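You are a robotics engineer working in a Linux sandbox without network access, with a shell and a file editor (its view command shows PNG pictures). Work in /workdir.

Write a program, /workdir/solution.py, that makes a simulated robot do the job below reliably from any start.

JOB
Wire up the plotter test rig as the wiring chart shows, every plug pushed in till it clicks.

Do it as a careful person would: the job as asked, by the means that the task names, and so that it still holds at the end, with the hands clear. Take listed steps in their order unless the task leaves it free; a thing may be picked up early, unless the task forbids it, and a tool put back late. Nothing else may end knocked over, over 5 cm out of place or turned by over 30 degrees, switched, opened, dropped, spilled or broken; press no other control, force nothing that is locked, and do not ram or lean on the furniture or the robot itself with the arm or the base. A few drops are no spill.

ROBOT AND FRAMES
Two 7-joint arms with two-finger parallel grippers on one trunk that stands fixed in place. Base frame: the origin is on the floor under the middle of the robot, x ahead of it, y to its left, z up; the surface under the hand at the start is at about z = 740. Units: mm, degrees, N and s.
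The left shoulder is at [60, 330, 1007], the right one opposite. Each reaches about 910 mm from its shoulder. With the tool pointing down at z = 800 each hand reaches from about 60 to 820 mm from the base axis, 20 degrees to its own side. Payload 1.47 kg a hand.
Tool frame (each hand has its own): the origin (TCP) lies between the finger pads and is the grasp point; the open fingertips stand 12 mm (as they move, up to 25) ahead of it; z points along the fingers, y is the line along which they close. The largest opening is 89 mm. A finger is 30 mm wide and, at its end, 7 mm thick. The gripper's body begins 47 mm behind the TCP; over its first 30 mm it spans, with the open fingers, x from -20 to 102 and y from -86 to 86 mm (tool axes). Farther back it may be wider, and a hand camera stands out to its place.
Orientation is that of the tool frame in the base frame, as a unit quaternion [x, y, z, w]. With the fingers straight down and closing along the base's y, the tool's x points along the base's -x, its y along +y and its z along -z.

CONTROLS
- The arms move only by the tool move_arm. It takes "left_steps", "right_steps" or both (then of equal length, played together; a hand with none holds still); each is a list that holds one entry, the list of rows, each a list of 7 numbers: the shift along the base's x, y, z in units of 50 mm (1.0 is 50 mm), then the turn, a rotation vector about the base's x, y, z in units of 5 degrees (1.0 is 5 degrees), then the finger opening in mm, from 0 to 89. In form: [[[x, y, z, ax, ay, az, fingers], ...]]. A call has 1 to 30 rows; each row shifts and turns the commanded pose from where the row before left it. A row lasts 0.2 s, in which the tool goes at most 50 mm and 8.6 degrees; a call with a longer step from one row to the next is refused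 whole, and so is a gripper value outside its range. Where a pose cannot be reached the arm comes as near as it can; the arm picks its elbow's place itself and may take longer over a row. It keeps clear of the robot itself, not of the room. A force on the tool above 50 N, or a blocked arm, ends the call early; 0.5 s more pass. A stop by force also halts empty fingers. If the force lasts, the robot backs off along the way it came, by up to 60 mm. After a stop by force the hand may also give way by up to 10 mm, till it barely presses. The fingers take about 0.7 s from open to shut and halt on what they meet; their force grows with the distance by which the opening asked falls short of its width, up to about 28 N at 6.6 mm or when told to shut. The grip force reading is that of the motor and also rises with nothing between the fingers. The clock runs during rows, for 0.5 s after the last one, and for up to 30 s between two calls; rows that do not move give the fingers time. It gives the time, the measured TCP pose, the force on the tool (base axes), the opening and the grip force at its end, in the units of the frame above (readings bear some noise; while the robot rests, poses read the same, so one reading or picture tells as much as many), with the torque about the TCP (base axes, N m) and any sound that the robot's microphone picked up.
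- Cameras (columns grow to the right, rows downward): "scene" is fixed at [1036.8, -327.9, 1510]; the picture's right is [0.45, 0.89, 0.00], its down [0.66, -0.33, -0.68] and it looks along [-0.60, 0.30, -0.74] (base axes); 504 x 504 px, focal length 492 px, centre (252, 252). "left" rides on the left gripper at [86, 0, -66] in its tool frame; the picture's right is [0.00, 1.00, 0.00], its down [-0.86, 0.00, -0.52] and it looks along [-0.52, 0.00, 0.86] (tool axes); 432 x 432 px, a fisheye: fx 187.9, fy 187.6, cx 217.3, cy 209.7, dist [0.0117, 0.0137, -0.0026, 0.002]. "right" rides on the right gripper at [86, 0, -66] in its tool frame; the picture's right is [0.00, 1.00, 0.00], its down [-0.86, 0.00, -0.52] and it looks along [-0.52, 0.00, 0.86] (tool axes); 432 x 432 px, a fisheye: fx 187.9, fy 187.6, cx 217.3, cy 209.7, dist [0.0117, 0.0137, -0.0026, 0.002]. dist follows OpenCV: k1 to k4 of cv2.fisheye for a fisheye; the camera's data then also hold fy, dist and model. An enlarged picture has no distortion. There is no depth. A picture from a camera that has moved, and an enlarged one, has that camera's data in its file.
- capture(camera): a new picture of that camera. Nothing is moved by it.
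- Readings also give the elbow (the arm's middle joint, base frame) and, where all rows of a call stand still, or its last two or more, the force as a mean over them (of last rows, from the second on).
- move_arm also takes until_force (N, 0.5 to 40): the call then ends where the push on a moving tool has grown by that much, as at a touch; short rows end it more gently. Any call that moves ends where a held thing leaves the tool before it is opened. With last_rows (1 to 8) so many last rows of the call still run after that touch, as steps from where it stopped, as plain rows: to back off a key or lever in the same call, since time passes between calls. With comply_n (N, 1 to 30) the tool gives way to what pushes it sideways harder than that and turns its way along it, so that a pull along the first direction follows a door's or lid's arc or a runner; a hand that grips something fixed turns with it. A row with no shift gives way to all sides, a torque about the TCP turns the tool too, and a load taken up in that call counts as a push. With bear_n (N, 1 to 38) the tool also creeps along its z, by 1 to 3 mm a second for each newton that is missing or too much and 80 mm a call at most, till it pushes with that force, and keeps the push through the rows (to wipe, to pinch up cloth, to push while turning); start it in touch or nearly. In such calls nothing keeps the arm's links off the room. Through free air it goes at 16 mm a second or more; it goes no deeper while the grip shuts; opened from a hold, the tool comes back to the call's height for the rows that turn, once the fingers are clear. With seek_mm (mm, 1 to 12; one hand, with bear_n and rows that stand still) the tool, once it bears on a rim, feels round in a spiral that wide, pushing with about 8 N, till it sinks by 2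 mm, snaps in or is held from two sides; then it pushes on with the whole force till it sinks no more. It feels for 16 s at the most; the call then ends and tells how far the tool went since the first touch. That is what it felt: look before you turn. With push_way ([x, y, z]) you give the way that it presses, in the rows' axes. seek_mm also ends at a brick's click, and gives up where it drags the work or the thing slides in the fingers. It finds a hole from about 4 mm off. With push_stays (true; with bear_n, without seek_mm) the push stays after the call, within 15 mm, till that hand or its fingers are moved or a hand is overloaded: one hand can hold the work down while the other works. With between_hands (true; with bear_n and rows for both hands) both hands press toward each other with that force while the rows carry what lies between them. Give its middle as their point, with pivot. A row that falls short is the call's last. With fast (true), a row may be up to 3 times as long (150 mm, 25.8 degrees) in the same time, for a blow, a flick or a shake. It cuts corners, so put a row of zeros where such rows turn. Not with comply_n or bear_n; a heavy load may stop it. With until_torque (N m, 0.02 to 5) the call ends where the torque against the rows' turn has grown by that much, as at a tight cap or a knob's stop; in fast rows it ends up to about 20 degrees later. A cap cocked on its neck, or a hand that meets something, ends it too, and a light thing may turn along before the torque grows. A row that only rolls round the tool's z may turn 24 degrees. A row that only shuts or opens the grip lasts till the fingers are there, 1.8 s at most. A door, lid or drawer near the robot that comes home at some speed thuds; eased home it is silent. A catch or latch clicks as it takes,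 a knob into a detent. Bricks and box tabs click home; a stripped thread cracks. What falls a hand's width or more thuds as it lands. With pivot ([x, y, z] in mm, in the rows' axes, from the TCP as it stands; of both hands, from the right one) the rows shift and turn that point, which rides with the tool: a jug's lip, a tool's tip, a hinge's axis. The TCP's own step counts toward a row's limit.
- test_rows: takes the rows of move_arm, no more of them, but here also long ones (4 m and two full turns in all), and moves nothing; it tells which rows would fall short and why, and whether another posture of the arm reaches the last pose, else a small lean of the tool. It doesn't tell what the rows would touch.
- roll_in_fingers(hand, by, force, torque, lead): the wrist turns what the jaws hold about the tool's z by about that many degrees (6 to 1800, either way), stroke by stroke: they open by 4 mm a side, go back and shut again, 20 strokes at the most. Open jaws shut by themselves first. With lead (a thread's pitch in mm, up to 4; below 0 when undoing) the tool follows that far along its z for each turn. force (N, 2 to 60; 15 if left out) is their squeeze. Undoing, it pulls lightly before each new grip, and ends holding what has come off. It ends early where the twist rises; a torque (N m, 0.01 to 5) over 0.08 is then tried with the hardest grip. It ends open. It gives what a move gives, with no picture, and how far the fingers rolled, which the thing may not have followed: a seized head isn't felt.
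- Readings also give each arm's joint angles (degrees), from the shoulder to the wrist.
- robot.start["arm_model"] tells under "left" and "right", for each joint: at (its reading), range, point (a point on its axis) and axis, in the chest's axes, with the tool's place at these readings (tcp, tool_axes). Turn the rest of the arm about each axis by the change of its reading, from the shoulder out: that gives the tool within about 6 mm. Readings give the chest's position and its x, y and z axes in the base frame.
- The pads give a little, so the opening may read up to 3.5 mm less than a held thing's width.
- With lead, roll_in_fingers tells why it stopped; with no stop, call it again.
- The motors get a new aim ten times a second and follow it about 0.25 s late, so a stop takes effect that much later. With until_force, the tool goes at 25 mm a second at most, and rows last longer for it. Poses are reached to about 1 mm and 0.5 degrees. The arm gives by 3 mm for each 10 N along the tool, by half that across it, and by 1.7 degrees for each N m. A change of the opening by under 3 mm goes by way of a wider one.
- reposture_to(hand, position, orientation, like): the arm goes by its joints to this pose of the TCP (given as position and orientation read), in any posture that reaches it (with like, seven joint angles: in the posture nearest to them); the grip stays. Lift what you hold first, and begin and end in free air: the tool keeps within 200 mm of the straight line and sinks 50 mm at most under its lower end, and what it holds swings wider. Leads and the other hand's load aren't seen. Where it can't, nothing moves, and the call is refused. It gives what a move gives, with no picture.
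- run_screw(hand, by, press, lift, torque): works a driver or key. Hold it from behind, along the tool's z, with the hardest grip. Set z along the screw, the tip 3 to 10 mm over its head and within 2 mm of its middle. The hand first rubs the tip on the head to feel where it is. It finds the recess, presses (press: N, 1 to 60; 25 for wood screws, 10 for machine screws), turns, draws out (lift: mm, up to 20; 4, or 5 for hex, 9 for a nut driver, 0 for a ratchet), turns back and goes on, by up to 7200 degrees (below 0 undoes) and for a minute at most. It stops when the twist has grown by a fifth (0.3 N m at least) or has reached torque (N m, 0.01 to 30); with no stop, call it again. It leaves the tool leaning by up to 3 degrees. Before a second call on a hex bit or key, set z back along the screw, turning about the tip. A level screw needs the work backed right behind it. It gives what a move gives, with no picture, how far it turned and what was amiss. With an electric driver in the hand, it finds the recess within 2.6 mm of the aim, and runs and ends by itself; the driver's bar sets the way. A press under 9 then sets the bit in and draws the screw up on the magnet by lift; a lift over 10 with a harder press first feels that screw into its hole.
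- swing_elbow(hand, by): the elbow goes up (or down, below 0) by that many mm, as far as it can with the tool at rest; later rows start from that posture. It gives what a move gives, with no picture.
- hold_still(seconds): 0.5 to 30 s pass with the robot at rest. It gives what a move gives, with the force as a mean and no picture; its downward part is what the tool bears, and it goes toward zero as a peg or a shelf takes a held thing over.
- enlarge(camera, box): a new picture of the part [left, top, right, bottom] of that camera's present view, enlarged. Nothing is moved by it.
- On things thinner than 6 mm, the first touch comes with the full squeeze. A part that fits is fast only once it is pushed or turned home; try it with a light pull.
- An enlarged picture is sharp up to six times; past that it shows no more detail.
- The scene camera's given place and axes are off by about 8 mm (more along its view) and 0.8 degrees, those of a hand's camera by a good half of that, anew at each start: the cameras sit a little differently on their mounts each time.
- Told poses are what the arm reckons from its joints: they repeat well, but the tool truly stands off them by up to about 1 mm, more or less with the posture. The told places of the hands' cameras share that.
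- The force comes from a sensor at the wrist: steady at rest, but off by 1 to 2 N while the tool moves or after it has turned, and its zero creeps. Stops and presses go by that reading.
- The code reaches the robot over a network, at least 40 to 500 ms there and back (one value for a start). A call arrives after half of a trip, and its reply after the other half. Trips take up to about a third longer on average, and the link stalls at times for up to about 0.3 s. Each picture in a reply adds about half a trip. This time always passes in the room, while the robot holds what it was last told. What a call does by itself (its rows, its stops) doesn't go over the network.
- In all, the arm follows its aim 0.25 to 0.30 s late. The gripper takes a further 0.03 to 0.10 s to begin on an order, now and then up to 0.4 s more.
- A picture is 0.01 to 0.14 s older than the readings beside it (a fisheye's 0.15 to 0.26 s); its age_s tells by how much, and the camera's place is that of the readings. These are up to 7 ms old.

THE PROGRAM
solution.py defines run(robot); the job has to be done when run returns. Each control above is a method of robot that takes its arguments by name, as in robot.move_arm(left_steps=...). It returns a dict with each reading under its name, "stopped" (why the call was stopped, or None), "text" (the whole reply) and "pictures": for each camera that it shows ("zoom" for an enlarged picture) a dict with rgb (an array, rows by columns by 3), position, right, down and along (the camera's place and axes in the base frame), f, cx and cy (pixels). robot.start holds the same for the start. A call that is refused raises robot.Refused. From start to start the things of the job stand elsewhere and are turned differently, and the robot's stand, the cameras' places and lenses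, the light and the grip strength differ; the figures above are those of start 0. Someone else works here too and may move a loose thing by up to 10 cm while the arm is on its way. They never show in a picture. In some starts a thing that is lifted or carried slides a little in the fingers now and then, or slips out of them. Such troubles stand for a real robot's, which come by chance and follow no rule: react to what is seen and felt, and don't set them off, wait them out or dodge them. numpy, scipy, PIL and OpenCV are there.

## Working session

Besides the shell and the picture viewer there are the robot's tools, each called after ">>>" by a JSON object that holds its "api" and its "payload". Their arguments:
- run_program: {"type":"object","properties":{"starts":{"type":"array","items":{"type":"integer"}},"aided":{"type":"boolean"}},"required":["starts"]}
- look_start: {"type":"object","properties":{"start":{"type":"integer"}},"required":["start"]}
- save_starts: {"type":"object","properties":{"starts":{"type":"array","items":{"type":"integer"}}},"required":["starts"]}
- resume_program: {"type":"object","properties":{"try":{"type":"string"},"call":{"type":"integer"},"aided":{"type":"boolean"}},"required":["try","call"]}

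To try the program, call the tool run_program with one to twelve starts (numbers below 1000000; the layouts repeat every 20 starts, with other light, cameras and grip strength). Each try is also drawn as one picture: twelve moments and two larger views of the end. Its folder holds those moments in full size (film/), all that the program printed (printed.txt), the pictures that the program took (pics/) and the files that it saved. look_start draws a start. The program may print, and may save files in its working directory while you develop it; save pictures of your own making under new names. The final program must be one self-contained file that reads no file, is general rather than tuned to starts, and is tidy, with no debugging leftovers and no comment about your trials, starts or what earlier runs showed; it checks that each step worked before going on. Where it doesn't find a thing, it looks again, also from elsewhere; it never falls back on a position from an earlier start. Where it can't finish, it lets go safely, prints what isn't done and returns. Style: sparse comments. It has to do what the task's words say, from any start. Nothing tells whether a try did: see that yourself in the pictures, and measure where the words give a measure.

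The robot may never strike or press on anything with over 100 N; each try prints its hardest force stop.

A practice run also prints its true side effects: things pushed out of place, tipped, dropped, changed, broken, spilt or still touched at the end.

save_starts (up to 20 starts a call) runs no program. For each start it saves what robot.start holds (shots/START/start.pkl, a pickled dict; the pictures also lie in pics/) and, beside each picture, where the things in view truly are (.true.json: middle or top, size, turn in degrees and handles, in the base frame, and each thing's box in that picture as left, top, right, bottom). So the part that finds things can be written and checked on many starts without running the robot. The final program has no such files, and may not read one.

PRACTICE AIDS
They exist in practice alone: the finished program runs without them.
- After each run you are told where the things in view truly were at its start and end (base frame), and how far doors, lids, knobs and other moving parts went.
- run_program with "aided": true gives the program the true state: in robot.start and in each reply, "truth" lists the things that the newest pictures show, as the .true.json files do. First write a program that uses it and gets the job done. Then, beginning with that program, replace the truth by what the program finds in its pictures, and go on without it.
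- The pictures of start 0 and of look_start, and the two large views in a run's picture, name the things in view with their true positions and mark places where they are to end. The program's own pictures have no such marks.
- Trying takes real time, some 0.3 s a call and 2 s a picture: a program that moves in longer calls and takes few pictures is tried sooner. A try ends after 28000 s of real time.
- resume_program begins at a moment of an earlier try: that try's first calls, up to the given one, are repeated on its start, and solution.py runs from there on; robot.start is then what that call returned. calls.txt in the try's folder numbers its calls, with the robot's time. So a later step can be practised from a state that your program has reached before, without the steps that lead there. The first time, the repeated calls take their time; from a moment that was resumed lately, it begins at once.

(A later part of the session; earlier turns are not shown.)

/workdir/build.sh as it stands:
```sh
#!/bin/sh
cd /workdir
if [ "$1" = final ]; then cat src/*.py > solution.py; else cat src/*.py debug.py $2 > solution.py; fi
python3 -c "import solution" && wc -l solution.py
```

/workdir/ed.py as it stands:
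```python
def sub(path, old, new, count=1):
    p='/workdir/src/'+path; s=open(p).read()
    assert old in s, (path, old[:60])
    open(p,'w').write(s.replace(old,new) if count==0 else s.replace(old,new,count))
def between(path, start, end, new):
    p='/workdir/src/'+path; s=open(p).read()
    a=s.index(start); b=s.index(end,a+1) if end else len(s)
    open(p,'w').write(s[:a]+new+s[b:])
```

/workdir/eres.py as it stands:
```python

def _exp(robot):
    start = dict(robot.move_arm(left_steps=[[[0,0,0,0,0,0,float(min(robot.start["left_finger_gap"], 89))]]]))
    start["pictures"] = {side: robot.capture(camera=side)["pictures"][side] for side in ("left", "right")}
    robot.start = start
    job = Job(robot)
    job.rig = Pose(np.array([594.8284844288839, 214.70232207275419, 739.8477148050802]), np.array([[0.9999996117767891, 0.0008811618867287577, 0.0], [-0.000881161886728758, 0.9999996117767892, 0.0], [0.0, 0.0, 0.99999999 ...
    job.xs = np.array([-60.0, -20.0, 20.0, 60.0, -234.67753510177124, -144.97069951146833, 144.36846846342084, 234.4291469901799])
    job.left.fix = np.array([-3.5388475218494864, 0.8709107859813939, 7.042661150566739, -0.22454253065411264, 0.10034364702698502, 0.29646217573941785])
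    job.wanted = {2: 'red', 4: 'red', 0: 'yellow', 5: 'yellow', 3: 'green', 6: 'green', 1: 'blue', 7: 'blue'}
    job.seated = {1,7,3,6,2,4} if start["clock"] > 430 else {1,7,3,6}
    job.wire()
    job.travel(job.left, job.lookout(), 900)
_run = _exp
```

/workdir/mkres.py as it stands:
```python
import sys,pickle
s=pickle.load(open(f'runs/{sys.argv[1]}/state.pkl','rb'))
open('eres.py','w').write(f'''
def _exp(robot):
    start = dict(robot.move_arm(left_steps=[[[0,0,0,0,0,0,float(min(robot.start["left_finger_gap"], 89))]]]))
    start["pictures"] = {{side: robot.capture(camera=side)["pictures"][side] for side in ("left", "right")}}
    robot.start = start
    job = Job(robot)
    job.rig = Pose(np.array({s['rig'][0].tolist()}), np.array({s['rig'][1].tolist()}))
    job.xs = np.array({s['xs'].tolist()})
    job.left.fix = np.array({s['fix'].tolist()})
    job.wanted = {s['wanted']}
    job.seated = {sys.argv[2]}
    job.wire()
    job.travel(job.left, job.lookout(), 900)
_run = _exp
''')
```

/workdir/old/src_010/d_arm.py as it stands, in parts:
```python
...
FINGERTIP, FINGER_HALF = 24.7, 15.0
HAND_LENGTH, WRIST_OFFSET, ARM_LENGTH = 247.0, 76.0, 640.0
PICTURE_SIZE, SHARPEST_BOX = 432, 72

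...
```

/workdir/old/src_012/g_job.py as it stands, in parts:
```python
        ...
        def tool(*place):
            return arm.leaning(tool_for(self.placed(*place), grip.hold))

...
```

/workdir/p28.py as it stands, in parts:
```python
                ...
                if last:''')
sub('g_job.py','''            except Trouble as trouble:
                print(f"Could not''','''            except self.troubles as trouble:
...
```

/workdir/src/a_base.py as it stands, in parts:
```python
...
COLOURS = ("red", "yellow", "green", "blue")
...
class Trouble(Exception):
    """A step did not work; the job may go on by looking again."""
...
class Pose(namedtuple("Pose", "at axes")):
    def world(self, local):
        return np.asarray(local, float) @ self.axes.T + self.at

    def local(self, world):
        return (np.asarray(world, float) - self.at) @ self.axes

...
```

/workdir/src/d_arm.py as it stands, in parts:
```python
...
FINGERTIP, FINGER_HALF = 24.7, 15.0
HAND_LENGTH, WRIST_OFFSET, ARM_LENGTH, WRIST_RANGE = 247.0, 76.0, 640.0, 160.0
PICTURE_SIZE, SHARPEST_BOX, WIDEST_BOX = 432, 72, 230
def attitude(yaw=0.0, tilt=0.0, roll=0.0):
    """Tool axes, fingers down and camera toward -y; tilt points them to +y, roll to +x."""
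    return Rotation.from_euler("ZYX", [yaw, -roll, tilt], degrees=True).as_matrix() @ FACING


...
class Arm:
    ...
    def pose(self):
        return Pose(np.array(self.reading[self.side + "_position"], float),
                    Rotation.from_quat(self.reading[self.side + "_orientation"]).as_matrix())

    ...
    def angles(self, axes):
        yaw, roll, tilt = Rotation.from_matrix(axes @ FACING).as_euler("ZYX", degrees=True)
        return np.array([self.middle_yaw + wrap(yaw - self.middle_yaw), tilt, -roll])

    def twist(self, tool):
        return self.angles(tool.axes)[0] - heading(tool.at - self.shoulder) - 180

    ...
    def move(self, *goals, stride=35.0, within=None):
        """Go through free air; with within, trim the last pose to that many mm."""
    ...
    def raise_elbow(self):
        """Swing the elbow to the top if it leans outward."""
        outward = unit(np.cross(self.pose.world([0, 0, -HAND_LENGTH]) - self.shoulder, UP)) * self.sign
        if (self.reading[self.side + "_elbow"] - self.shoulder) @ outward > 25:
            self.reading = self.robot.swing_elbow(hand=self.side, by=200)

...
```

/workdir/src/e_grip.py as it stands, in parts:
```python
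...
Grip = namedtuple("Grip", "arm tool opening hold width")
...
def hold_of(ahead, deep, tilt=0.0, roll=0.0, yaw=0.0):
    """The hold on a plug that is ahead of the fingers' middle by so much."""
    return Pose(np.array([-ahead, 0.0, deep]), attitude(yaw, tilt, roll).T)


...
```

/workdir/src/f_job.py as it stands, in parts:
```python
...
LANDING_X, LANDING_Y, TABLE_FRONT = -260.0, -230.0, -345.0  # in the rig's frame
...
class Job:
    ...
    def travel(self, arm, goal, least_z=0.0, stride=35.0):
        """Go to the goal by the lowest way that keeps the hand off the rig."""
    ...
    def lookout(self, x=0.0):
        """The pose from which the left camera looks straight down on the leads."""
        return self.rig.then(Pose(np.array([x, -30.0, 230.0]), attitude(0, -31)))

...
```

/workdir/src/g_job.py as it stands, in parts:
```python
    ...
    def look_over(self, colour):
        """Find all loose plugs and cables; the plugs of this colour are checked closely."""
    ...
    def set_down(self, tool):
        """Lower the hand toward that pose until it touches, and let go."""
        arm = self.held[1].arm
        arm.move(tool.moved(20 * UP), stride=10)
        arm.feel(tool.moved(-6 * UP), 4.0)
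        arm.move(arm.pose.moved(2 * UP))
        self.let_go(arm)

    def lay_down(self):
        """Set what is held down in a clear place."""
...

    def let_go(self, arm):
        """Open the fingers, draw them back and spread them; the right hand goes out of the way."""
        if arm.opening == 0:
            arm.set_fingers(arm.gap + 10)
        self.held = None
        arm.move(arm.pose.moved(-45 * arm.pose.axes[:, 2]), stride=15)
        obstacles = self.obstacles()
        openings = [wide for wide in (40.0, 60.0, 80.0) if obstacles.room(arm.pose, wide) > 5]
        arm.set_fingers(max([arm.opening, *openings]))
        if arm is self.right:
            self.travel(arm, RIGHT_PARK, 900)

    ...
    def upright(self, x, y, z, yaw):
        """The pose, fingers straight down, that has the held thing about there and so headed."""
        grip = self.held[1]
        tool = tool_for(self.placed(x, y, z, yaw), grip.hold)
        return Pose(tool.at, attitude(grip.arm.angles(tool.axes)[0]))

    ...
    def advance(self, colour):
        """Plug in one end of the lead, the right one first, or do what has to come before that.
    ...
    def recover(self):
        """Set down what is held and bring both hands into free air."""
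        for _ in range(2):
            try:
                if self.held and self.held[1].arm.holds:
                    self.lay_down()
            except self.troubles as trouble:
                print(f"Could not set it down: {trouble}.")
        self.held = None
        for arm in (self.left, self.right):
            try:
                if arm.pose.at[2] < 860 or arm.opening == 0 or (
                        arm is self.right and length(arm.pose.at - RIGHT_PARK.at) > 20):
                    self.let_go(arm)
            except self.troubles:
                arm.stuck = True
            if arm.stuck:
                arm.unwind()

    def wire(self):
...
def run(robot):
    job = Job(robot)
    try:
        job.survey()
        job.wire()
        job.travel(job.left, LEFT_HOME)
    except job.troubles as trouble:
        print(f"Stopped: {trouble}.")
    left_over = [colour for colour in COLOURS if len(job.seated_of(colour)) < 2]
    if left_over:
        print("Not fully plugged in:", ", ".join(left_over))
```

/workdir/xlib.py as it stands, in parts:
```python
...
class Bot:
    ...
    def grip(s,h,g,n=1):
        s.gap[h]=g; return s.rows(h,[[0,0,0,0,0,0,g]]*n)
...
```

>>> {"api": "run_program", "payload": {"starts": [200,201,202,203,204,205,206,207,208,209]}}

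```text
start 200: the program ran to its end; ended at 537 s after 423 calls; force stops 0; side effects: none; picture: runs/031_start200/film.png
truly, at the start (base frame, mm): yellow lead middle [631.0, -58.0, 743.0]; yellow plug middle [556.0, 48.0, 746.0], turned 20.0 degrees; yellow plug middle [618.0, 71.0, 746.0], turned 20.0 degrees; blue lead middle [438.0, -178.0, 742.0]; blue plug middle [396.0, -56.0, 746.0], turned 5.0 degrees; blue plug middle [462.0, -51.0, 746.0], turned 5.0 degrees; red lead middle [753.0, -175.0, 743.0]; red plug middle [729.0, -47.0, 746.0], turned -4.0 degrees; red plug middle [795.0, -52.0, 746.0], turned -4.0 degrees; green lead middle [424.0, -61.0, 744.0]; green plug middle [431.0, 69.0, 746.0], turned -22.0 degrees; green plug middle [492.0, 44.0, 746.0], turned -22.0 degrees; wiring chart middle [547.0, 295.0, 873.0], turned 1.0 degrees
truly, at the end (base frame, mm): yellow lead middle [449.0, -22.0, 759.0]; yellow plug middle [400.0, 101.0, 779.0], turned 0.0 degrees; yellow plug middle [485.0, 101.0, 778.0], turned 0.0 degrees; blue lead middle [653.0, -9.0, 758.0]; blue plug middle [525.0, 101.0, 779.0], turned 1.0 degrees; blue plug middle [779.0, 101.0, 778.0], turned -2.0 degrees; red lead middle [436.0, -9.0, 759.0]; red plug middle [310.0, 101.0, 779.0], turned 1.0 degrees; red plug middle [565.0, 101.0, 778.0], turned -1.0 degrees; green lead middle [651.0, -21.0, 759.0]; green plug middle [605.0, 101.0, 778.0], turned 0.0 degrees; green plug middle [689.0, 101.0, 779.0], turned -1.0 degrees; wiring chart middle [547.0, 295.0, 873.0], turned 1.0 degrees
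truly, parts that move: hand granulator crank turns from 0 (shut) to 360 (open) degrees: 0 at the start, 0 to 0 on the way, 0 at the end

start 201: the program ran to its end; ended at 621 s after 404 calls; force stops 0; side effects: none; picture: runs/031_start201/film.png
truly, at the start (base frame, mm): yellow lead middle [554.0, -69.0, 743.0]; yellow plug middle [552.0, 61.0, 746.0], turned -13.0 degrees; yellow plug middle [616.0, 46.0, 746.0], turned -13.0 degrees; blue lead middle [292.0, -105.0, 744.0]; blue plug middle [262.0, 21.0, 746.0], turned -1.0 degrees; blue plug middle [327.0, 20.0, 746.0], turned -2.0 degrees; red lead middle [748.0, -53.0, 743.0]; red plug middle [671.0, 51.0, 746.0], turned 22.0 degrees; red plug middle [732.0, 76.0, 746.0], turned 22.0 degrees; green lead middle [369.0, -87.0, 743.0]; green plug middle [393.0, 40.0, 746.0], turned -26.0 degrees; green plug middle [453.0, 12.0, 746.0], turned -26.0 degrees; wiring chart middle [474.0, 295.0, 873.0], turned -1.0 degrees
truly, at the end (base frame, mm): yellow lead middle [448.0, -22.0, 759.0]; yellow plug middle [400.0, 101.0, 778.0], turned 0.0 degrees; yellow plug middle [485.0, 101.0, 778.0], turned 0.0 degrees; blue lead middle [651.0, -9.0, 758.0]; blue plug middle [525.0, 101.0, 778.0], turned 1.0 degrees; blue plug middle [779.0, 101.0, 778.0], turned -3.0 degrees; red lead middle [436.0, -9.0, 758.0]; red plug middle [310.0, 101.0, 779.0], turned 0.0 degrees; red plug middle [564.0, 101.0, 779.0], turned -2.0 degrees; green lead middle [646.0, -22.0, 759.0]; green plug middle [605.0, 101.0, 778.0], turned 0.0 degrees; green plug middle [690.0, 101.0, 778.0], turned -1.0 degrees; wiring chart middle [474.0, 295.0, 873.0], turned -1.0 degrees
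truly, parts that move: hand granulator crank turns from 0 (shut) to 360 (open) degrees: 0 at the start, 0 to 0 on the way, 0 at the end

start 202: the program ran to its end; ended at 617 s after 433 calls; force stops 0; side effects: none; picture: runs/031_start202/film.png
truly, at the start (base frame, mm): yellow lead middle [548.0, -58.0, 743.0]; yellow plug middle [576.0, 69.0, 746.0], turned -26.0 degrees; yellow plug middle [634.0, 38.0, 746.0], turned -26.0 degrees; blue lead middle [357.0, -50.0, 743.0]; blue plug middle [334.0, 77.0, 746.0], turned -4.0 degrees; blue plug middle [399.0, 72.0, 746.0], turned -4.0 degrees; red lead middle [708.0, -98.0, 743.0]; red plug middle [693.0, 31.0, 746.0], turned -8.0 degrees; red plug middle [759.0, 21.0, 746.0], turned -8.0 degrees; green lead middle [507.0, -61.0, 745.0]; green plug middle [458.0, 52.0, 746.0], turned 9.0 degrees; green plug middle [514.0, 72.0, 747.0], turned 9.0 degrees; wiring chart middle [506.0, 298.0, 873.0], turned 0.0 degrees
truly, at the end (base frame, mm): yellow lead middle [448.0, -22.0, 759.0]; yellow plug middle [400.0, 101.0, 779.0], turned 0.0 degrees; yellow plug middle [485.0, 101.0, 778.0], turned 0.0 degrees; blue lead middle [651.0, -9.0, 757.0]; blue plug middle [525.0, 101.0, 779.0], turned 1.0 degrees; blue plug middle [779.0, 100.0, 778.0], turned -1.0 degrees; red lead middle [437.0, -9.0, 759.0]; red plug middle [310.0, 101.0, 779.0], turned 1.0 degrees; red plug middle [565.0, 101.0, 778.0], turned -1.0 degrees; green lead middle [636.0, -21.0, 761.0]; green plug middle [605.0, 101.0, 779.0], turned 0.0 degrees; green plug middle [690.0, 101.0, 778.0], turned -1.0 degrees; wiring chart middle [506.0, 298.0, 873.0], turned 0.0 degrees

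start 203: the program ran to its end; ended at 545 s after 438 calls; force stops 0; side effects: none; picture: runs/031_start203/film.png
truly, at the start (base frame, mm): yellow lead middle [567.0, -76.0, 743.0]; yellow plug middle [547.0, 52.0, 746.0], turned -6.0 degrees; yellow plug middle [613.0, 45.0, 746.0], turned -6.0 degrees; blue lead middle [353.0, -108.0, 743.0]; blue plug middle [334.0, 20.0, 746.0], turned -6.0 degrees; blue plug middle [399.0, 13.0, 746.0], turned -6.0 degrees; red lead middle [730.0, -55.0, 743.0]; red plug middle [679.0, 64.0, 746.0], turned 9.0 degrees; red plug middle [744.0, 74.0, 746.0], turned 9.0 degrees; green lead middle [456.0, -48.0, 743.0]; green plug middle [404.0, 76.0, 746.0], turned -3.0 degrees; green plug middle [470.0, 72.0, 746.0], turned -3.0 degrees; wiring chart middle [527.0, 291.0, 873.0], turned -1.0 degrees
truly, at the end (base frame, mm): yellow lead middle [447.0, -22.0, 760.0]; yellow plug middle [400.0, 101.0, 779.0], turned 0.0 degrees; yellow plug middle [485.0, 101.0, 779.0], turned -1.0 degrees; blue lead middle [652.0, -9.0, 757.0]; blue plug middle [525.0, 101.0, 778.0], turned 1.0 degrees; blue plug middle [779.0, 101.0, 778.0], turned -1.0 degrees; red lead middle [437.0, -9.0, 759.0]; red plug middle [310.0, 101.0, 779.0], turned 1.0 degrees; red plug middle [565.0, 101.0, 778.0], turned -1.0 degrees; green lead middle [669.0, -18.0, 758.0]; green plug middle [605.0, 101.0, 778.0], turned 0.0 degrees; green plug middle [690.0, 101.0, 778.0], turned -1.0 degrees; wiring chart middle [527.0, 291.0, 873.0], turned -1.0 degrees
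truly, parts that move: hand granulator crank turns from 0 (shut) to 360 (open) degrees: 0 at the start, 0 to 0 on the way, 0 at the end

start 204: the program ran to its end; ended at 649 s after 469 calls; force stops 0; side effects: none; picture: runs/031_start204/film.png
truly, at the start (base frame, mm): yellow lead middle [666.0, -185.0, 744.0]; yellow plug middle [576.0, -94.0, 747.0], turned 28.0 degrees; yellow plug middle [632.0, -59.0, 747.0], turned 30.0 degrees; blue lead middle [286.0, -174.0, 743.0]; blue plug middle [320.0, -49.0, 746.0], turned -30.0 degrees; blue plug middle [377.0, -82.0, 746.0], turned -30.0 degrees; red lead middle [662.0, -160.0, 744.0]; red plug middle [714.0, -41.0, 746.0], turned -39.0 degrees; red plug middle [767.0, -84.0, 746.0], turned -38.0 degrees; green lead middle [402.0, -136.0, 743.0]; green plug middle [437.0, -9.0, 746.0], turned -36.0 degrees; green plug middle [491.0, -48.0, 746.0], turned -36.0 degrees; wiring chart middle [530.0, 245.0, 873.0], turned 1.0 degrees
truly, at the end (base frame, mm): yellow lead middle [442.0, -72.0, 760.0]; yellow plug middle [400.0, 51.0, 779.0], turned 0.0 degrees; yellow plug middle [485.0, 51.0, 779.0], turned 0.0 degrees; blue lead middle [652.0, -59.0, 758.0]; blue plug middle [526.0, 51.0, 778.0], turned 1.0 degrees; blue plug middle [779.0, 51.0, 778.0], turned -3.0 degrees; red lead middle [437.0, -59.0, 759.0]; red plug middle [310.0, 51.0, 778.0], turned 0.0 degrees; red plug middle [564.0, 51.0, 778.0], turned -1.0 degrees; green lead middle [657.0, -71.0, 759.0]; green plug middle [605.0, 51.0, 778.0], turned -1.0 degrees; green plug middle [689.0, 51.0, 779.0], turned -2.0 degrees; wiring chart middle [530.0, 245.0, 873.0], turned 1.0 degrees
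Trying again: the left arm did not get there (it fell short).
Could not set it down: the left arm did not get there (it fell short).
Could not set it down: the left arm did not get there (it fell short).

start 205: the program ran to its end; ended at 637 s after 481 calls; force stops 0; side effects: none; picture: runs/031_start205/film.png
truly, at the start (base frame, mm): yellow lead middle [690.0, -86.0, 743.0]; yellow plug middle [665.0, 41.0, 746.0], turned -4.0 degrees; yellow plug middle [730.0, 37.0, 746.0], turned -4.0 degrees; blue lead middle [291.0, -48.0, 742.0]; blue plug middle [314.0, 80.0, 746.0], turned -25.0 degrees; blue plug middle [374.0, 52.0, 746.0], turned -25.0 degrees; red lead middle [832.0, -87.0, 743.0]; red plug middle [812.0, 41.0, 746.0], turned -6.0 degrees; red plug middle [877.0, 35.0, 746.0], turned -6.0 degrees; green lead middle [465.0, -109.0, 743.0]; green plug middle [485.0, 19.0, 746.0], turned -24.0 degrees; green plug middle [546.0, -7.0, 746.0], turned -24.0 degrees; wiring chart middle [636.0, 289.0, 873.0], turned 1.0 degrees
truly, at the end (base frame, mm): yellow lead middle [497.0, -22.0, 760.0]; yellow plug middle [450.0, 101.0, 779.0], turned 0.0 degrees; yellow plug middle [535.0, 101.0, 778.0], turned 0.0 degrees; blue lead middle [702.0, -9.0, 758.0]; blue plug middle [575.0, 101.0, 778.0], turned 1.0 degrees; blue plug middle [829.0, 101.0, 778.0], turned -2.0 degrees; red lead middle [488.0, -10.0, 760.0]; red plug middle [360.0, 101.0, 779.0], turned 1.0 degrees; red plug middle [615.0, 101.0, 778.0], turned -1.0 degrees; green lead middle [695.0, -22.0, 759.0]; green plug middle [655.0, 101.0, 778.0], turned 0.0 degrees; green plug middle [739.0, 101.0, 778.0], turned -2.0 degrees
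Trying again: the plug has rolled in the fingers.

start 206: the program ran to its end; ended at 603 s after 455 calls; force stops 0; side effects: none; picture: runs/031_start206/film.png
truly, at the start (base frame, mm): yellow lead middle [609.0, -113.0, 743.0]; yellow plug middle [605.0, 17.0, 746.0], turned -5.0 degrees; yellow plug middle [661.0, 2.0, 746.0], turned -9.0 degrees; blue lead middle [332.0, -105.0, 744.0]; blue plug middle [351.0, 25.0, 746.0], turned -19.0 degrees; blue plug middle [409.0, -5.0, 746.0], turned -22.0 degrees; red lead middle [723.0, -138.0, 743.0]; red plug middle [757.0, -15.0, 746.0], turned -25.0 degrees; red plug middle [814.0, -44.0, 746.0], turned -34.0 degrees; green lead middle [432.0, -98.0, 744.0]; green plug middle [459.0, 19.0, 746.0], turned -31.0 degrees; green plug middle [523.0, 6.0, 746.0], turned -26.0 degrees; wiring chart middle [559.0, 288.0, 873.0], turned 1.0 degrees
truly, at the end (base frame, mm): yellow lead middle [497.0, -22.0, 759.0]; yellow plug middle [450.0, 101.0, 779.0], turned 0.0 degrees; yellow plug middle [535.0, 101.0, 778.0], turned 0.0 degrees; blue lead middle [702.0, -9.0, 757.0]; blue plug middle [576.0, 101.0, 778.0], turned 1.0 degrees; blue plug middle [829.0, 101.0, 778.0], turned -2.0 degrees; red lead middle [488.0, -9.0, 758.0]; red plug middle [360.0, 101.0, 778.0], turned 1.0 degrees; red plug middle [615.0, 101.0, 778.0], turned -1.0 degrees; green lead middle [695.0, -21.0, 758.0]; green plug middle [655.0, 101.0, 778.0], turned 0.0 degrees; green plug middle [739.0, 101.0, 778.0], turned -1.0 degrees; wiring chart middle [559.0, 288.0, 873.0], turned 1.0 degrees

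start 207: the program ran to its end; ended at 756 s after 414 calls; force stops 0; side effects: none; picture: runs/031_start207/film.png
truly, at the start (base frame, mm): yellow lead middle [724.0, -92.0, 743.0]; yellow plug middle [643.0, 9.0, 746.0], turned 24.0 degrees; yellow plug middle [704.0, 36.0, 746.0], turned 24.0 degrees; blue lead middle [427.0, -97.0, 743.0]; blue plug middle [357.0, 12.0, 746.0], turned 18.0 degrees; blue plug middle [420.0, 32.0, 746.0], turned 18.0 degrees; red lead middle [826.0, -36.0, 743.0]; red plug middle [794.0, 89.0, 746.0], turned -1.0 degrees; red plug middle [860.0, 89.0, 746.0], turned -1.0 degrees; green lead middle [535.0, -149.0, 743.0]; green plug middle [507.0, -23.0, 746.0], turned -2.0 degrees; green plug middle [573.0, -25.0, 746.0], turned -2.0 degrees; wiring chart middle [611.0, 296.0, 873.0], turned 0.0 degrees
truly, at the end (base frame, mm): yellow lead middle [499.0, -22.0, 759.0]; yellow plug middle [450.0, 101.0, 779.0], turned 0.0 degrees; yellow plug middle [535.0, 101.0, 778.0], turned 0.0 degrees; blue lead middle [702.0, -9.0, 757.0]; blue plug middle [575.0, 101.0, 778.0], turned 1.0 degrees; blue plug middle [830.0, 101.0, 778.0], turned -1.0 degrees; red lead middle [489.0, -9.0, 759.0]; red plug middle [360.0, 101.0, 779.0], turned 0.0 degrees; red plug middle [615.0, 101.0, 778.0], turned -1.0 degrees; green lead middle [695.0, -22.0, 759.0]; green plug middle [655.0, 101.0, 778.0], turned 0.0 degrees; green plug middle [739.0, 101.0, 778.0], turned -2.0 degrees; wiring chart middle [611.0, 296.0, 873.0], turned 0.0 degrees

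start 208: the program ran to its end; ended at 635 s after 490 calls; force stops 0; side effects: none; picture: runs/031_start208/film.png
truly, at the start (base frame, mm): yellow lead middle [684.0, -98.0, 743.0]; yellow plug middle [656.0, 28.0, 746.0], turned -2.0 degrees; yellow plug middle [722.0, 26.0, 746.0], turned -2.0 degrees; blue lead middle [490.0, -223.0, 739.0]; blue plug middle [453.0, -100.0, 746.0], turned 2.0 degrees; blue plug middle [519.0, -97.0, 746.0], turned 2.0 degrees; red lead middle [771.0, -46.0, 743.0]; red plug middle [753.0, 88.0, 746.0], turned -20.0 degrees; red plug middle [815.0, 65.0, 746.0], turned -20.0 degrees; green lead middle [496.0, -37.0, 746.0]; green plug middle [500.0, 81.0, 746.0], turned -20.0 degrees; green plug middle [562.0, 58.0, 746.0], turned -20.0 degrees; wiring chart middle [613.0, 291.0, 873.0], turned 0.0 degrees
truly, at the end (base frame, mm): yellow lead middle [497.0, -22.0, 760.0]; yellow plug middle [450.0, 101.0, 779.0], turned 0.0 degrees; yellow plug middle [535.0, 101.0, 779.0], turned 0.0 degrees; blue lead middle [705.0, -8.0, 757.0]; blue plug middle [575.0, 101.0, 778.0], turned 1.0 degrees; blue plug middle [830.0, 101.0, 778.0], turned -1.0 degrees; red lead middle [495.0, -8.0, 759.0]; red plug middle [360.0, 101.0, 779.0], turned 0.0 degrees; red plug middle [615.0, 101.0, 778.0], turned -1.0 degrees; green lead middle [698.0, -12.0, 760.0]; green plug middle [655.0, 101.0, 779.0], turned -1.0 degrees; green plug middle [739.0, 101.0, 778.0], turned -2.0 degrees; wiring chart middle [613.0, 291.0, 873.0], turned 0.0 degrees

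start 209: the program ran to its end; ended at 737 s after 494 calls; force stops 0; side effects: none; picture: runs/031_start209/film.png
truly, at the start (base frame, mm): yellow lead middle [752.0, 11.0, 744.0]; yellow plug middle [654.0, 95.0, 746.0], turned 35.0 degrees; yellow plug middle [708.0, 133.0, 746.0], turned 35.0 degrees; blue lead middle [407.0, -89.0, 742.0]; blue plug middle [376.0, 37.0, 746.0], turned -1.0 degrees; blue plug middle [442.0, 36.0, 746.0], turned -1.0 degrees; red lead middle [773.0, -35.0, 744.0]; red plug middle [799.0, 93.0, 747.0], turned -26.0 degrees; red plug middle [858.0, 62.0, 746.0], turned -27.0 degrees; green lead middle [532.0, -19.0, 743.0]; green plug middle [539.0, 110.0, 746.0], turned -18.0 degrees; green plug middle [602.0, 90.0, 746.0], turned -18.0 degrees; wiring chart middle [593.0, 393.0, 873.0], turned 1.0 degrees
truly, at the end (base frame, mm): yellow lead middle [499.0, 79.0, 757.0]; yellow plug middle [450.0, 201.0, 778.0], turned 0.0 degrees; yellow plug middle [535.0, 201.0, 778.0], turned -1.0 degrees; blue lead middle [702.0, 91.0, 757.0]; blue plug middle [575.0, 201.0, 778.0], turned 1.0 degrees; blue plug middle [829.0, 201.0, 778.0], turned -2.0 degrees; red lead middle [487.0, 91.0, 757.0]; red plug middle [360.0, 201.0, 778.0], turned 1.0 degrees; red plug middle [615.0, 201.0, 778.0], turned 0.0 degrees; green lead middle [698.0, 78.0, 758.0]; green plug middle [655.0, 201.0, 778.0], turned 0.0 degrees; green plug middle [740.0, 201.0, 778.0], turned 0.0 degrees
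Trying again: the plug has rolled in the fingers.
```

```bash
cd /workdir; cp solution.py old/final_031.py; grep -n "reposture\|swing" runs/031_start204/calls.txt | head -20; cat runs/031_start204/printed.txt; ./build.sh
```

```text
1:1 3.7 s reposture_to
2:2 6.6 s reposture_to
64:64 85.9 s reposture_to
154:154 201.3 s swing_elbow
192:192 260.9 s swing_elbow
238:238 327.6 s swing_elbow
Trying again: the left arm did not get there (it fell short).
Could not set it down: the left arm did not get there (it fell short).
Could not set it down: the left arm did not get there (it fell short).
1545 solution.py
```

>>> {"api": "run_program", "payload": {"starts": [204], "aided": true}}

```text
start 204: the program ran to its end; ended at 590 s after 433 calls; force stops 0; side effects: none; picture: runs/032_start204/film.png
truly, at the start (base frame, mm): yellow lead middle [666.0, -185.0, 744.0]; yellow plug middle [576.0, -94.0, 747.0], turned 28.0 degrees; yellow plug middle [632.0, -59.0, 747.0], turned 30.0 degrees; blue lead middle [286.0, -174.0, 743.0]; blue plug middle [320.0, -49.0, 746.0], turned -30.0 degrees; blue plug middle [377.0, -82.0, 746.0], turned -30.0 degrees; red lead middle [662.0, -160.0, 744.0]; red plug middle [714.0, -41.0, 746.0], turned -39.0 degrees; red plug middle [767.0, -84.0, 746.0], turned -38.0 degrees; green lead middle [402.0, -136.0, 743.0]; green plug middle [437.0, -9.0, 746.0], turned -36.0 degrees; green plug middle [491.0, -48.0, 746.0], turned -36.0 degrees; wiring chart middle [530.0, 245.0, 873.0], turned 1.0 degrees
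truly, at the end (base frame, mm): yellow lead middle [448.0, -72.0, 760.0]; yellow plug middle [400.0, 51.0, 779.0], turned 0.0 degrees; yellow plug middle [485.0, 51.0, 778.0], turned 0.0 degrees; blue lead middle [650.0, -59.0, 758.0]; blue plug middle [525.0, 51.0, 779.0], turned 1.0 degrees; blue plug middle [779.0, 51.0, 778.0], turned -4.0 degrees; red lead middle [438.0, -59.0, 759.0]; red plug middle [310.0, 51.0, 779.0], turned 1.0 degrees; red plug middle [565.0, 51.0, 778.0], turned -1.0 degrees; green lead middle [657.0, -72.0, 759.0]; green plug middle [605.0, 51.0, 778.0], turned 0.0 degrees; green plug middle [689.0, 51.0, 778.0], turned -2.0 degrees; wiring chart middle [530.0, 245.0, 873.0], turned 1.0 degrees
seated [0, 1, 2, 3, 4, 5, 6, 7] t 590
```

```bash
cd /workdir; sed -n 46,66p runs/031_start204/calls.txt | tr '\n' ';'; echo; sed -n '/>fetch \[blue/,/<fetch/p' runs/032_start204/log.txt | head -22 | cut -c1-150; python3 - <<'E'
open('/workdir/eq.py','w').write('''
def _exp(robot):
    r = robot.start
    job = None
    print({k: r[k] for k in r if k.startswith("left") or k in ("stopped", "heard")})
    print(r["text"][:600])
    for d in ([0,0,-1],[1,0,0],[0,0,1]):
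        print(d, robot.test_rows(left_steps=[[[*d,0,0,0,0]]])["text"][:350])
run = _exp
''')
E
./build.sh dev eq.py; ls runs/031_start204/film
```

```text
46 51.2 s enlarge;47 52.4 s move_arm;48 52.6 s enlarge;49 58.3 s move_arm;50 59.2 s move_arm;51 59.4 s enlarge;52 60.9 s move_arm;53 62.5 s move_arm;54 63.8 s move_arm;55 71.4 s move_arm;56 73.2 s move_arm;57 76.0 s move_arm;58 77.0 s move_arm;59 77.9 s move_arm;60 78.9 s move_arm;61 80.0 s move_arm;62 81.1 s move_arm;63 82.3 s move_arm;64 85.9 s reposture_to;65 88.0 s move_arm;66 88.9 s move_arm;
        >fetch [blue]
          >hover [blue, G(left [ 248.3 -249.8  764.7] [-110.7    0.    -0. ] o32 h[-0.   0.  22.4] sp106)]
            #49 t58 l n18 [249.3, -249.9, 834.9] F [0.6, 0.0, 0.2] g 40.5     el [155, 139, 1215]
            #51 enlarge 
          >close_on [blue, G(left [ 248.3 -249.8  764.7] [-110.7    0.    -0. ] o32 h[-0.   0.  22.4] sp106), 1]
            #52 t61 l n3 [248.9, -250.2, 785.2] F [0.6, -0.4, 0.2] g 32.4     el [157, 124, 1199]
            #53 t62 l n1 [247.8, -249.4, 783.9] F [0.6, -0.1, -0.1] g 32.4     el [157, 124, 1199]
            #54 t63 l n1 [248.2, -250.0, 785.3] F [0.5, 0.0, 0.2] g 32.4     el [158, 125, 1199]
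            #55 t65 l n5 [247.7, -250.1, 765.3] F [-0.2, -0.1, 1.3] g 32.4 ['until_force']    el [160, 118, 1191]
            #56 t66 l n1 [247.9, -250.3, 765.6] F [-0.2, -0.1, 2.7] g 3.6     el [160, 118, 1191]
          >hoist [240.77]
            #57 t73 l n30 [278.2, -167.8, 1061.0] F [-0.2, -0.6, -0.6] g 3.3     el [112, 224, 1280]
            #58 t74 l n3 [285.2, -164.3, 1061.0] F [-0.1, -0.3, -0.8] g 3.3     el [112, 225, 1281]
            #59 t77 l n10 [285.1, -164.4, 1060.8] F [-0.2, -0.2, -0.7] g 3.3     el [112, 225, 1281]
            #60 t83 l n24 [489.3, -164.4, 796.9] F [-0.1, -0.2, 0.0] g 3.3     el [224, 141, 1168]
            >set_down [P([ 489.5 -165.5  766.1] [ 127.  -127.5   -0. ])]
              #61 t84 l n2 [489.7, -165.2, 786.7] F [-0.4, -0.2, 0.0] g 3.3     el [226, 139, 1163]
              #62 t86 l n6 [489.9, -165.5, 766.0] F [0.8, -0.2, 0.7] g 3.3 ['until_force'] stopped in row 6 (left hand): the force on the tool changed
              #63 t87 l n1 [489.5, -165.2, 767.9] F [0.5, 0.1, -0.3] g 3.3     el [229, 135, 1155]
              >let_go [left]
                #65 t89 l n3 [488.8, -165.9, 812.8] F [0.4, -0.1, -0.1] g 13.2     el [222, 142, 1172]
        <fetch True
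1554 solution.py
00_0s.png
01_25s.png
02_64s.png
03_88s.png
04_114s.png
05_147s.png
06_205s.png
07_255s.png
08_318s.png
09_402s.png
10_560s.png
11_649s.png
```

>>> {"api": "resume_program", "payload": {"try": "031_start204", "call": 55, "aided": true}}

```text
start 204: the program ran to its end; ended at 72 s after 3 calls; force stops 0; side effects: rig blue lead is still touched; picture: runs/033_start204/film.png
truly, at the start (base frame, mm): yellow lead middle [666.0, -185.0, 744.0]; yellow plug middle [576.0, -94.0, 747.0], turned 28.0 degrees; yellow plug middle [632.0, -59.0, 747.0], turned 30.0 degrees; blue lead middle [286.0, -174.0, 743.0]; blue plug middle [320.0, -49.0, 746.0], turned -30.0 degrees; blue plug middle [377.0, -82.0, 746.0], turned -30.0 degrees; red lead middle [662.0, -160.0, 744.0]; red plug middle [714.0, -41.0, 746.0], turned -39.0 degrees; red plug middle [767.0, -84.0, 746.0], turned -38.0 degrees; green lead middle [402.0, -136.0, 743.0]; green plug middle [437.0, -9.0, 746.0], turned -36.0 degrees; green plug middle [491.0, -48.0, 746.0], turned -36.0 degrees; wiring chart middle [530.0, 245.0, 873.0], turned 1.0 degrees
truly, at the end (base frame, mm): yellow lead middle [666.0, -185.0, 744.0]; yellow plug middle [576.0, -94.0, 747.0], turned 28.0 degrees; yellow plug middle [632.0, -59.0, 747.0], turned 30.0 degrees; blue lead middle [281.0, -166.0, 953.0]; blue plug middle [290.0, -125.0, 830.0], turned -102.0 degrees; blue plug middle [268.0, -206.0, 824.0], turned -102.0 degrees; red lead middle [662.0, -160.0, 744.0]; red plug middle [714.0, -41.0, 746.0], turned -39.0 degrees; red plug middle [767.0, -84.0, 746.0], turned -38.0 degrees; green lead middle [402.0, -137.0, 743.0]; green plug middle [437.0, -9.0,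 746.0], turned -36.0 degrees; green plug middle [491.0, -48.0, 746.0], turned -36.0 degrees
{'stopped': None, 'left_position': [282.7, -164.3, 1061.8], 'left_orientation': [0.777, 0.63, 0.0, 0.0], 'left_contact_force': [-0.1, 0.1, -0.3], 'left_moment': [-0.02, 0.01, -0.02], 'left_finger_gap': 3.3, 'left_grasp_force': 21.2, 'left_joint angles': [25.3, 83.3, 132.5, 79.1, -91.0, 132.8, -175.2], 'left_elbow': [303.0, 172.1, 1075.9], 'left hand out of reach, approached as far as the arm can': 'row 29 (row 29: joint 7 at its end (1 is at the shoulder); short by 0.0 mm and 4.0 degrees)', "left joints allow a turn about the tool's z of": [0.0, -350.0]}
clock: 71.4
left_position: [282.7, -164.3, 1061.8]
left_orientation: [0.777, 0.63, 0.0, 0.0]
left_contact_force: [-0.1, 0.1, -0.3]
left_moment: [-0.02, 0.01, -0.02]
left_finger_gap: 3.3
left_grasp_force: 21.2
left_joint angles: [25.3, 83.3, 132.5, 79.1, -91.0, 132.8, -175.2]
left_elbow: [303.0, 172.1, 1075.9]
left hand out of reach, approached as far as the arm can: row 29 (row 29: joint 7 at its end (1 is at the shoulder); short by 0.0 mm and 4.0 degrees)
right_position: [330.0, -540.2, 1079.7]
right_orientation: [0.966, -0.258, 0.001, 0.001]
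right_contact_force: [0.5, -0.6, -0.4]
right_momen
[0, 0, -1] every row is in reach
[1, 0, 0] left hand would fall short: row 1 (row 1: joint 7 at its end (1 is at the shoulder); short by 48.0 mm and 0.0 degrees; another posture of the arm reaches the last pose)
[0, 0, 1] left hand would fall short: row 1 (row 1: joint 7 at its end (1 is at the shoulder); short by 42.0 mm and 1.0 degrees; another posture of the arm reaches the last pose)
```

>>> {"api": "resume_program", "payload": {"try": "031_start204", "call": 56, "aided": true}}

```text
start 204: the program ran to its end; ended at 74 s after 3 calls; force stops 0; side effects: rig blue lead is still touched; picture: runs/034_start204/film.png
truly, at the start (base frame, mm): yellow lead middle [666.0, -185.0, 744.0]; yellow plug middle [576.0, -94.0, 747.0], turned 28.0 degrees; yellow plug middle [632.0, -59.0, 747.0], turned 30.0 degrees; blue lead middle [286.0, -174.0, 743.0]; blue plug middle [320.0, -49.0, 746.0], turned -30.0 degrees; blue plug middle [377.0, -82.0, 746.0], turned -30.0 degrees; red lead middle [662.0, -160.0, 744.0]; red plug middle [714.0, -41.0, 746.0], turned -39.0 degrees; red plug middle [767.0, -84.0, 746.0], turned -38.0 degrees; green lead middle [402.0, -136.0, 743.0]; green plug middle [437.0, -9.0, 746.0], turned -36.0 degrees; green plug middle [491.0, -48.0, 746.0], turned -36.0 degrees; wiring chart middle [530.0, 245.0, 873.0], turned 1.0 degrees
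truly, at the end (base frame, mm): yellow lead middle [666.0, -185.0, 744.0]; yellow plug middle [576.0, -94.0, 747.0], turned 28.0 degrees; yellow plug middle [632.0, -59.0, 747.0], turned 30.0 degrees; blue lead middle [283.0, -166.0, 952.0]; blue plug middle [292.0, -125.0, 830.0], turned -101.0 degrees; blue plug middle [274.0, -203.0, 823.0], turned -102.0 degrees; red lead middle [662.0, -160.0, 744.0]; red plug middle [714.0, -41.0, 746.0], turned -39.0 degrees; red plug middle [767.0, -84.0, 746.0], turned -38.0 degrees; green lead middle [402.0, -137.0, 743.0]; green plug middle [437.0, -9.0, 746.0], turned -36.0 degrees; green plug middle [491.0, -48.0, 746.0], turned -36.0 degrees
{'stopped': None, 'left_position': [283.8, -164.6, 1061.6], 'left_orientation': [0.777, 0.63, 0.0, 0.0], 'left_contact_force': [0.0, 0.2, -0.3], 'left_moment': [-0.02, 0.0, -0.02], 'left_finger_gap': 3.3, 'left_grasp_force': 21.2, 'left_joint angles': [25.3, 83.3, 132.4, 78.9, -91.0, 132.8, -175.4], 'left_elbow': [303.0, 172.1, 1075.9], 'left hand out of reach, approached as far as the arm can': 'row 1 (row 1: joint 7 at its end (1 is at the shoulder); short by 0.0 mm and 8.0 degrees)', "left joints allow a turn about the tool's z of": [0.0, -350.0]}
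clock: 73.2
left_position: [283.8, -164.6, 1061.6]
left_orientation: [0.777, 0.63, 0.0, 0.0]
left_contact_force: [0.0, 0.2, -0.3]
left_moment: [-0.02, 0.0, -0.02]
left_finger_gap: 3.3
left_grasp_force: 21.2
left_joint angles: [25.3, 83.3, 132.4, 78.9, -91.0, 132.8, -175.4]
left_elbow: [303.0, 172.1, 1075.9]
left hand out of reach, approached as far as the arm can: row 1 (row 1: joint 7 at its end (1 is at the shoulder); short by 0.0 mm and 8.0 degrees)
right_position: [330.0, -540.2, 1079.7]
right_orientation: [0.966, -0.258, 0.001, 0.001]
right_contact_force: [0.4, -0.8, -0.3]
right_moment: [
[0, 0, -1] every row is in reach
[1, 0, 0] left hand would fall short: row 1 (row 1: joint 7 at its end (1 is at the shoulder); short by 48.0 mm and 0.0 degrees; another posture of the arm reaches the last pose)
[0, 0, 1] left hand would fall short: row 1 (row 1: joint 7 at its end (1 is at the shoulder); short by 46.0 mm and 0.0 degrees; another posture of the arm reaches the last pose)
```

```bash
cd /workdir; cat > p33.py <<'E'
from ed import *
sub('d_arm.py','HAND_LENGTH, WRIST_OFFSET, ARM_LENGTH, WRIST_RANGE = 247.0, 76.0, 640.0, 160.0','HAND_LENGTH, WRIST_OFFSET, ARM_LENGTH = 247.0, 76.0, 640.0\nWRIST_RANGE, EASY_TWIST = 160.0, 125.0')
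sub('d_arm.py','"""Swing the elbow to the top if it leans outward."""','"""Swing the elbow to the top if it leans outward or the arm is stuck."""')
sub('d_arm.py','if (self.reading[self.side + "_elbow"] - self.shoulder) @ outward > 25:','if self.stuck or (self.reading[self.side + "_elbow"] - self.shoulder) @ outward > 25:')
sub('g_job.py','''        """The pose, fingers straight down, that has the held thing about there and so headed."""''','''        """The pose, fingers straight down, that has the held thing there and about so headed."""''')
sub('g_job.py','''        return Pose(tool.at, attitude(grip.arm.angles(tool.axes)[0]))''','''        twist = grip.arm.twist(tool)
        excess = twist - np.clip(twist, -EASY_TWIST, EASY_TWIST)
        return Pose(tool.at, attitude(grip.arm.angles(tool.axes)[0] - excess))''')
sub('g_job.py','''    def let_go(self, arm):''','''    def lower(self):
        """Set what is held down in front of the rig, without turning the hand."""
        arm = self.held[1].arm
        x, y, z = self.rig.local(arm.pose.at)
        x, y = np.clip([x, y], [LANDING_X - 10, -300], [240, -110])
        arm.move(Pose(self.rig.world([x, y, max(z, 70)]), arm.pose.axes))
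        self.set_down(Pose(self.rig.world([x, y, 32]), arm.pose.axes))

    def let_go(self, arm):''')
sub('g_job.py','''        for _ in range(2):
            try:
                if self.held and self.held[1].arm.holds:
                    self.lay_down()
''','''        for put_down in (self.lay_down, self.lay_down, self.lower):
            try:
                if self.held and self.held[1].arm.holds:
                    self.held[1].arm.raise_elbow()
                    put_down()
''')
E
python3 p33.py; python3 mkres.py 032_start204 'set()'; python3 - <<'E'
s=open('/workdir/eres.py').read()
s=s.replace('''    job.wire()
    job.travel(job.left, job.lookout(), 900)
''','''    if start["clock"] > 70:
        job.left.opening, job.left.stuck = 0.0, True
        job.cables = {c: np.zeros((0, 3)) for c in COLOURS}
        job.held = "blue", Grip(job.left, None, 32, hold_of(0, 22.4, 0, 0, 180), 4.5)
        if start["clock"] > 72.5:
            def no(): raise Trouble("test")
            job.lay_down = no
        job.recover()
    else:
        global CABLE_GRIPS
        CABLE_GRIPS = CABLE_GRIPS[CABLE_GRIPS[:, 5] > 0]
        job.advance("blue")
    print(job.left.reading["left_joint angles"])
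    job.look_over("blue")
''').replace('float(min(robot.start["left_finger_gap"], 89))','89.0 if robot.start["left_finger_gap"] > 10 else 0.0')
open('/workdir/eres.py','w').write(s)
E
./build.sh dev eres.py
```

```text
1583 solution.py
```

>>> {"api": "resume_program", "payload": {"try": "031_start204", "call": 55, "aided": true}}

```text
start 204: the program ran to its end; ended at 95 s after 16 calls; force stops 0; side effects: rig blue lead is still touched; picture: runs/035_start204/film.png
truly, at the start (base frame, mm): yellow lead middle [666.0, -185.0, 744.0]; yellow plug middle [576.0, -94.0, 747.0], turned 28.0 degrees; yellow plug middle [632.0, -59.0, 747.0], turned 30.0 degrees; blue lead middle [286.0, -174.0, 743.0]; blue plug middle [320.0, -49.0, 746.0], turned -30.0 degrees; blue plug middle [377.0, -82.0, 746.0], turned -30.0 degrees; red lead middle [662.0, -160.0, 744.0]; red plug middle [714.0, -41.0, 746.0], turned -39.0 degrees; red plug middle [767.0, -84.0, 746.0], turned -38.0 degrees; green lead middle [402.0, -136.0, 743.0]; green plug middle [437.0, -9.0, 746.0], turned -36.0 degrees; green plug middle [491.0, -48.0, 746.0], turned -36.0 degrees; wiring chart middle [530.0, 245.0, 873.0], turned 1.0 degrees
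truly, at the end (base frame, mm): yellow lead middle [666.0, -185.0, 744.0]; yellow plug middle [576.0, -94.0, 747.0], turned 28.0 degrees; yellow plug middle [632.0, -59.0, 747.0], turned 30.0 degrees; blue lead middle [221.0, -149.0, 836.0]; blue plug middle [272.0, -118.0, 752.0], turned -99.0 degrees; blue plug middle [255.0, -202.0, 751.0], turned -109.0 degrees; red lead middle [662.0, -160.0, 744.0]; red plug middle [714.0, -41.0, 746.0], turned -39.0 degrees; red plug middle [767.0, -84.0, 746.0], turned -38.0 degrees; green lead middle [402.0, -137.0, 743.0]; green plug middle [437.0, -9.0, 746.0], turned -36.0 degrees; green plug middle [491.0, -48.0, 746.0], turned -36.0 degrees
Could not set it down: test.
Could not set it down: test.
[6.5, 89.6, 103.6, 102.3, -86.7, 103.2, -172.7]
Traceback (most recent call last):
  File "solution.py", line 1550, in run
    _run(_Robot(robot))
    ~~~~^^^^^^^^^^^^^^^
  File "solution.py", line 1582, in _exp
    job.look_over("blue")
    ~~~~~~~~~~~~~^^^^^^^^
  File "solution.py", line 1504, in g
    r = f(self, *a, **k)
  File "solution.py", line 1019, in look_over
    views = self.overview(0)
  File "solution.py", line 1003, in overview
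    self.travel(self.left, self.lookout(x), 880)
    ~~~~~~~~~~~^^^^^^^^^^^^^^^^^^^^^^^^^^^^^^^^^
  File "solution.py", line 881, in travel
    return arm.move(*way, stride=stride)
           ~~~~~~~~^^^^^^^^^^^^^^^^^^^^^
  File "solution.py", line 683, in move
    raise Trouble(f"the {self.side} arm did not get there ({stopped or 'it fell short'})")
<run_path>.Trouble: the left arm did not get there (it fell short)

seated [] t 95
```

>>> {"api": "resume_program", "payload": {"try": "031_start204", "call": 56, "aided": true}}

```text
start 204: the program ran to its end; ended at 96 s after 16 calls; force stops 0; side effects: rig blue lead is still touched; picture: runs/036_start204/film.png
truly, at the start (base frame, mm): yellow lead middle [666.0, -185.0, 744.0]; yellow plug middle [576.0, -94.0, 747.0], turned 28.0 degrees; yellow plug middle [632.0, -59.0, 747.0], turned 30.0 degrees; blue lead middle [286.0, -174.0, 743.0]; blue plug middle [320.0, -49.0, 746.0], turned -30.0 degrees; blue plug middle [377.0, -82.0, 746.0], turned -30.0 degrees; red lead middle [662.0, -160.0, 744.0]; red plug middle [714.0, -41.0, 746.0], turned -39.0 degrees; red plug middle [767.0, -84.0, 746.0], turned -38.0 degrees; green lead middle [402.0, -136.0, 743.0]; green plug middle [437.0, -9.0, 746.0], turned -36.0 degrees; green plug middle [491.0, -48.0, 746.0], turned -36.0 degrees; wiring chart middle [530.0, 245.0, 873.0], turned 1.0 degrees
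truly, at the end (base frame, mm): yellow lead middle [666.0, -185.0, 744.0]; yellow plug middle [576.0, -94.0, 747.0], turned 28.0 degrees; yellow plug middle [632.0, -59.0, 747.0], turned 30.0 degrees; blue lead middle [220.0, -149.0, 836.0]; blue plug middle [272.0, -117.0, 752.0], turned -98.0 degrees; blue plug middle [254.0, -202.0, 751.0], turned -109.0 degrees; red lead middle [662.0, -160.0, 744.0]; red plug middle [714.0, -41.0, 746.0], turned -39.0 degrees; red plug middle [767.0, -84.0, 746.0], turned -38.0 degrees; green lead middle [402.0, -137.0, 743.0]; green plug middle [437.0, -9.0, 746.0], turned -36.0 degrees; green plug middle [491.0, -48.0, 746.0], turned -36.0 degrees
Could not set it down: test.
Could not set it down: test.
[6.4, 89.7, 103.7, 102.5, -86.7, 103.3, -172.5]
Traceback (most recent call last):
  File "solution.py", line 1550, in run
    _run(_Robot(robot))
    ~~~~^^^^^^^^^^^^^^^
  File "solution.py", line 1582, in _exp
    job.look_over("blue")
    ~~~~~~~~~~~~~^^^^^^^^
  File "solution.py", line 1504, in g
    r = f(self, *a, **k)
  File "solution.py", line 1019, in look_over
    views = self.overview(0)
  File "solution.py", line 1003, in overview
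    self.travel(self.left, self.lookout(x), 880)
    ~~~~~~~~~~~^^^^^^^^^^^^^^^^^^^^^^^^^^^^^^^^^
  File "solution.py", line 881, in travel
    return arm.move(*way, stride=stride)
           ~~~~~~~~^^^^^^^^^^^^^^^^^^^^^
  File "solution.py", line 683, in move
    raise Trouble(f"the {self.side} arm did not get there ({stopped or 'it fell short'})")
<run_path>.Trouble: the left arm did not get there (it fell short)

seated [] t 96
```

>>> {"api": "resume_program", "payload": {"try": "031_start204", "call": 47, "aided": true}}

```text
start 204: the program ran to its end; ended at 112 s after 45 calls; force stops 0; side effects: none; picture: runs/037_start204/film.png
truly, at the start (base frame, mm): yellow lead middle [666.0, -185.0, 744.0]; yellow plug middle [576.0, -94.0, 747.0], turned 28.0 degrees; yellow plug middle [632.0, -59.0, 747.0], turned 30.0 degrees; blue lead middle [286.0, -174.0, 743.0]; blue plug middle [320.0, -49.0, 746.0], turned -30.0 degrees; blue plug middle [377.0, -82.0, 746.0], turned -30.0 degrees; red lead middle [662.0, -160.0, 744.0]; red plug middle [714.0, -41.0, 746.0], turned -39.0 degrees; red plug middle [767.0, -84.0, 746.0], turned -38.0 degrees; green lead middle [402.0, -136.0, 743.0]; green plug middle [437.0, -9.0, 746.0], turned -36.0 degrees; green plug middle [491.0, -48.0, 746.0], turned -36.0 degrees; wiring chart middle [530.0, 245.0, 873.0], turned 1.0 degrees
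truly, at the end (base frame, mm): yellow lead middle [666.0, -185.0, 744.0]; yellow plug middle [576.0, -94.0, 747.0], turned 28.0 degrees; yellow plug middle [632.0, -59.0, 747.0], turned 30.0 degrees; blue lead middle [416.0, -160.0, 745.0]; blue plug middle [282.0, -214.0, 747.0], turned 95.0 degrees; blue plug middle [304.0, -140.0, 747.0], turned 112.0 degrees; red lead middle [662.0, -160.0, 744.0]; red plug middle [714.0, -41.0, 746.0], turned -39.0 degrees; red plug middle [767.0, -84.0, 746.0], turned -38.0 degrees; green lead middle [401.0, -136.0, 743.0]; green plug middle [437.0, -9.0, 746.0], turned -36.0 degrees; green plug middle [490.0, -48.0, 746.0], turned -36.0 degrees; wiring chart middle [530.0, 245.0, 873.0], turned 1.0 degrees
[56.8, 46.4, -11.2, 75.8, 9.4, 58.7, 120.1]
seated [] t 111
```

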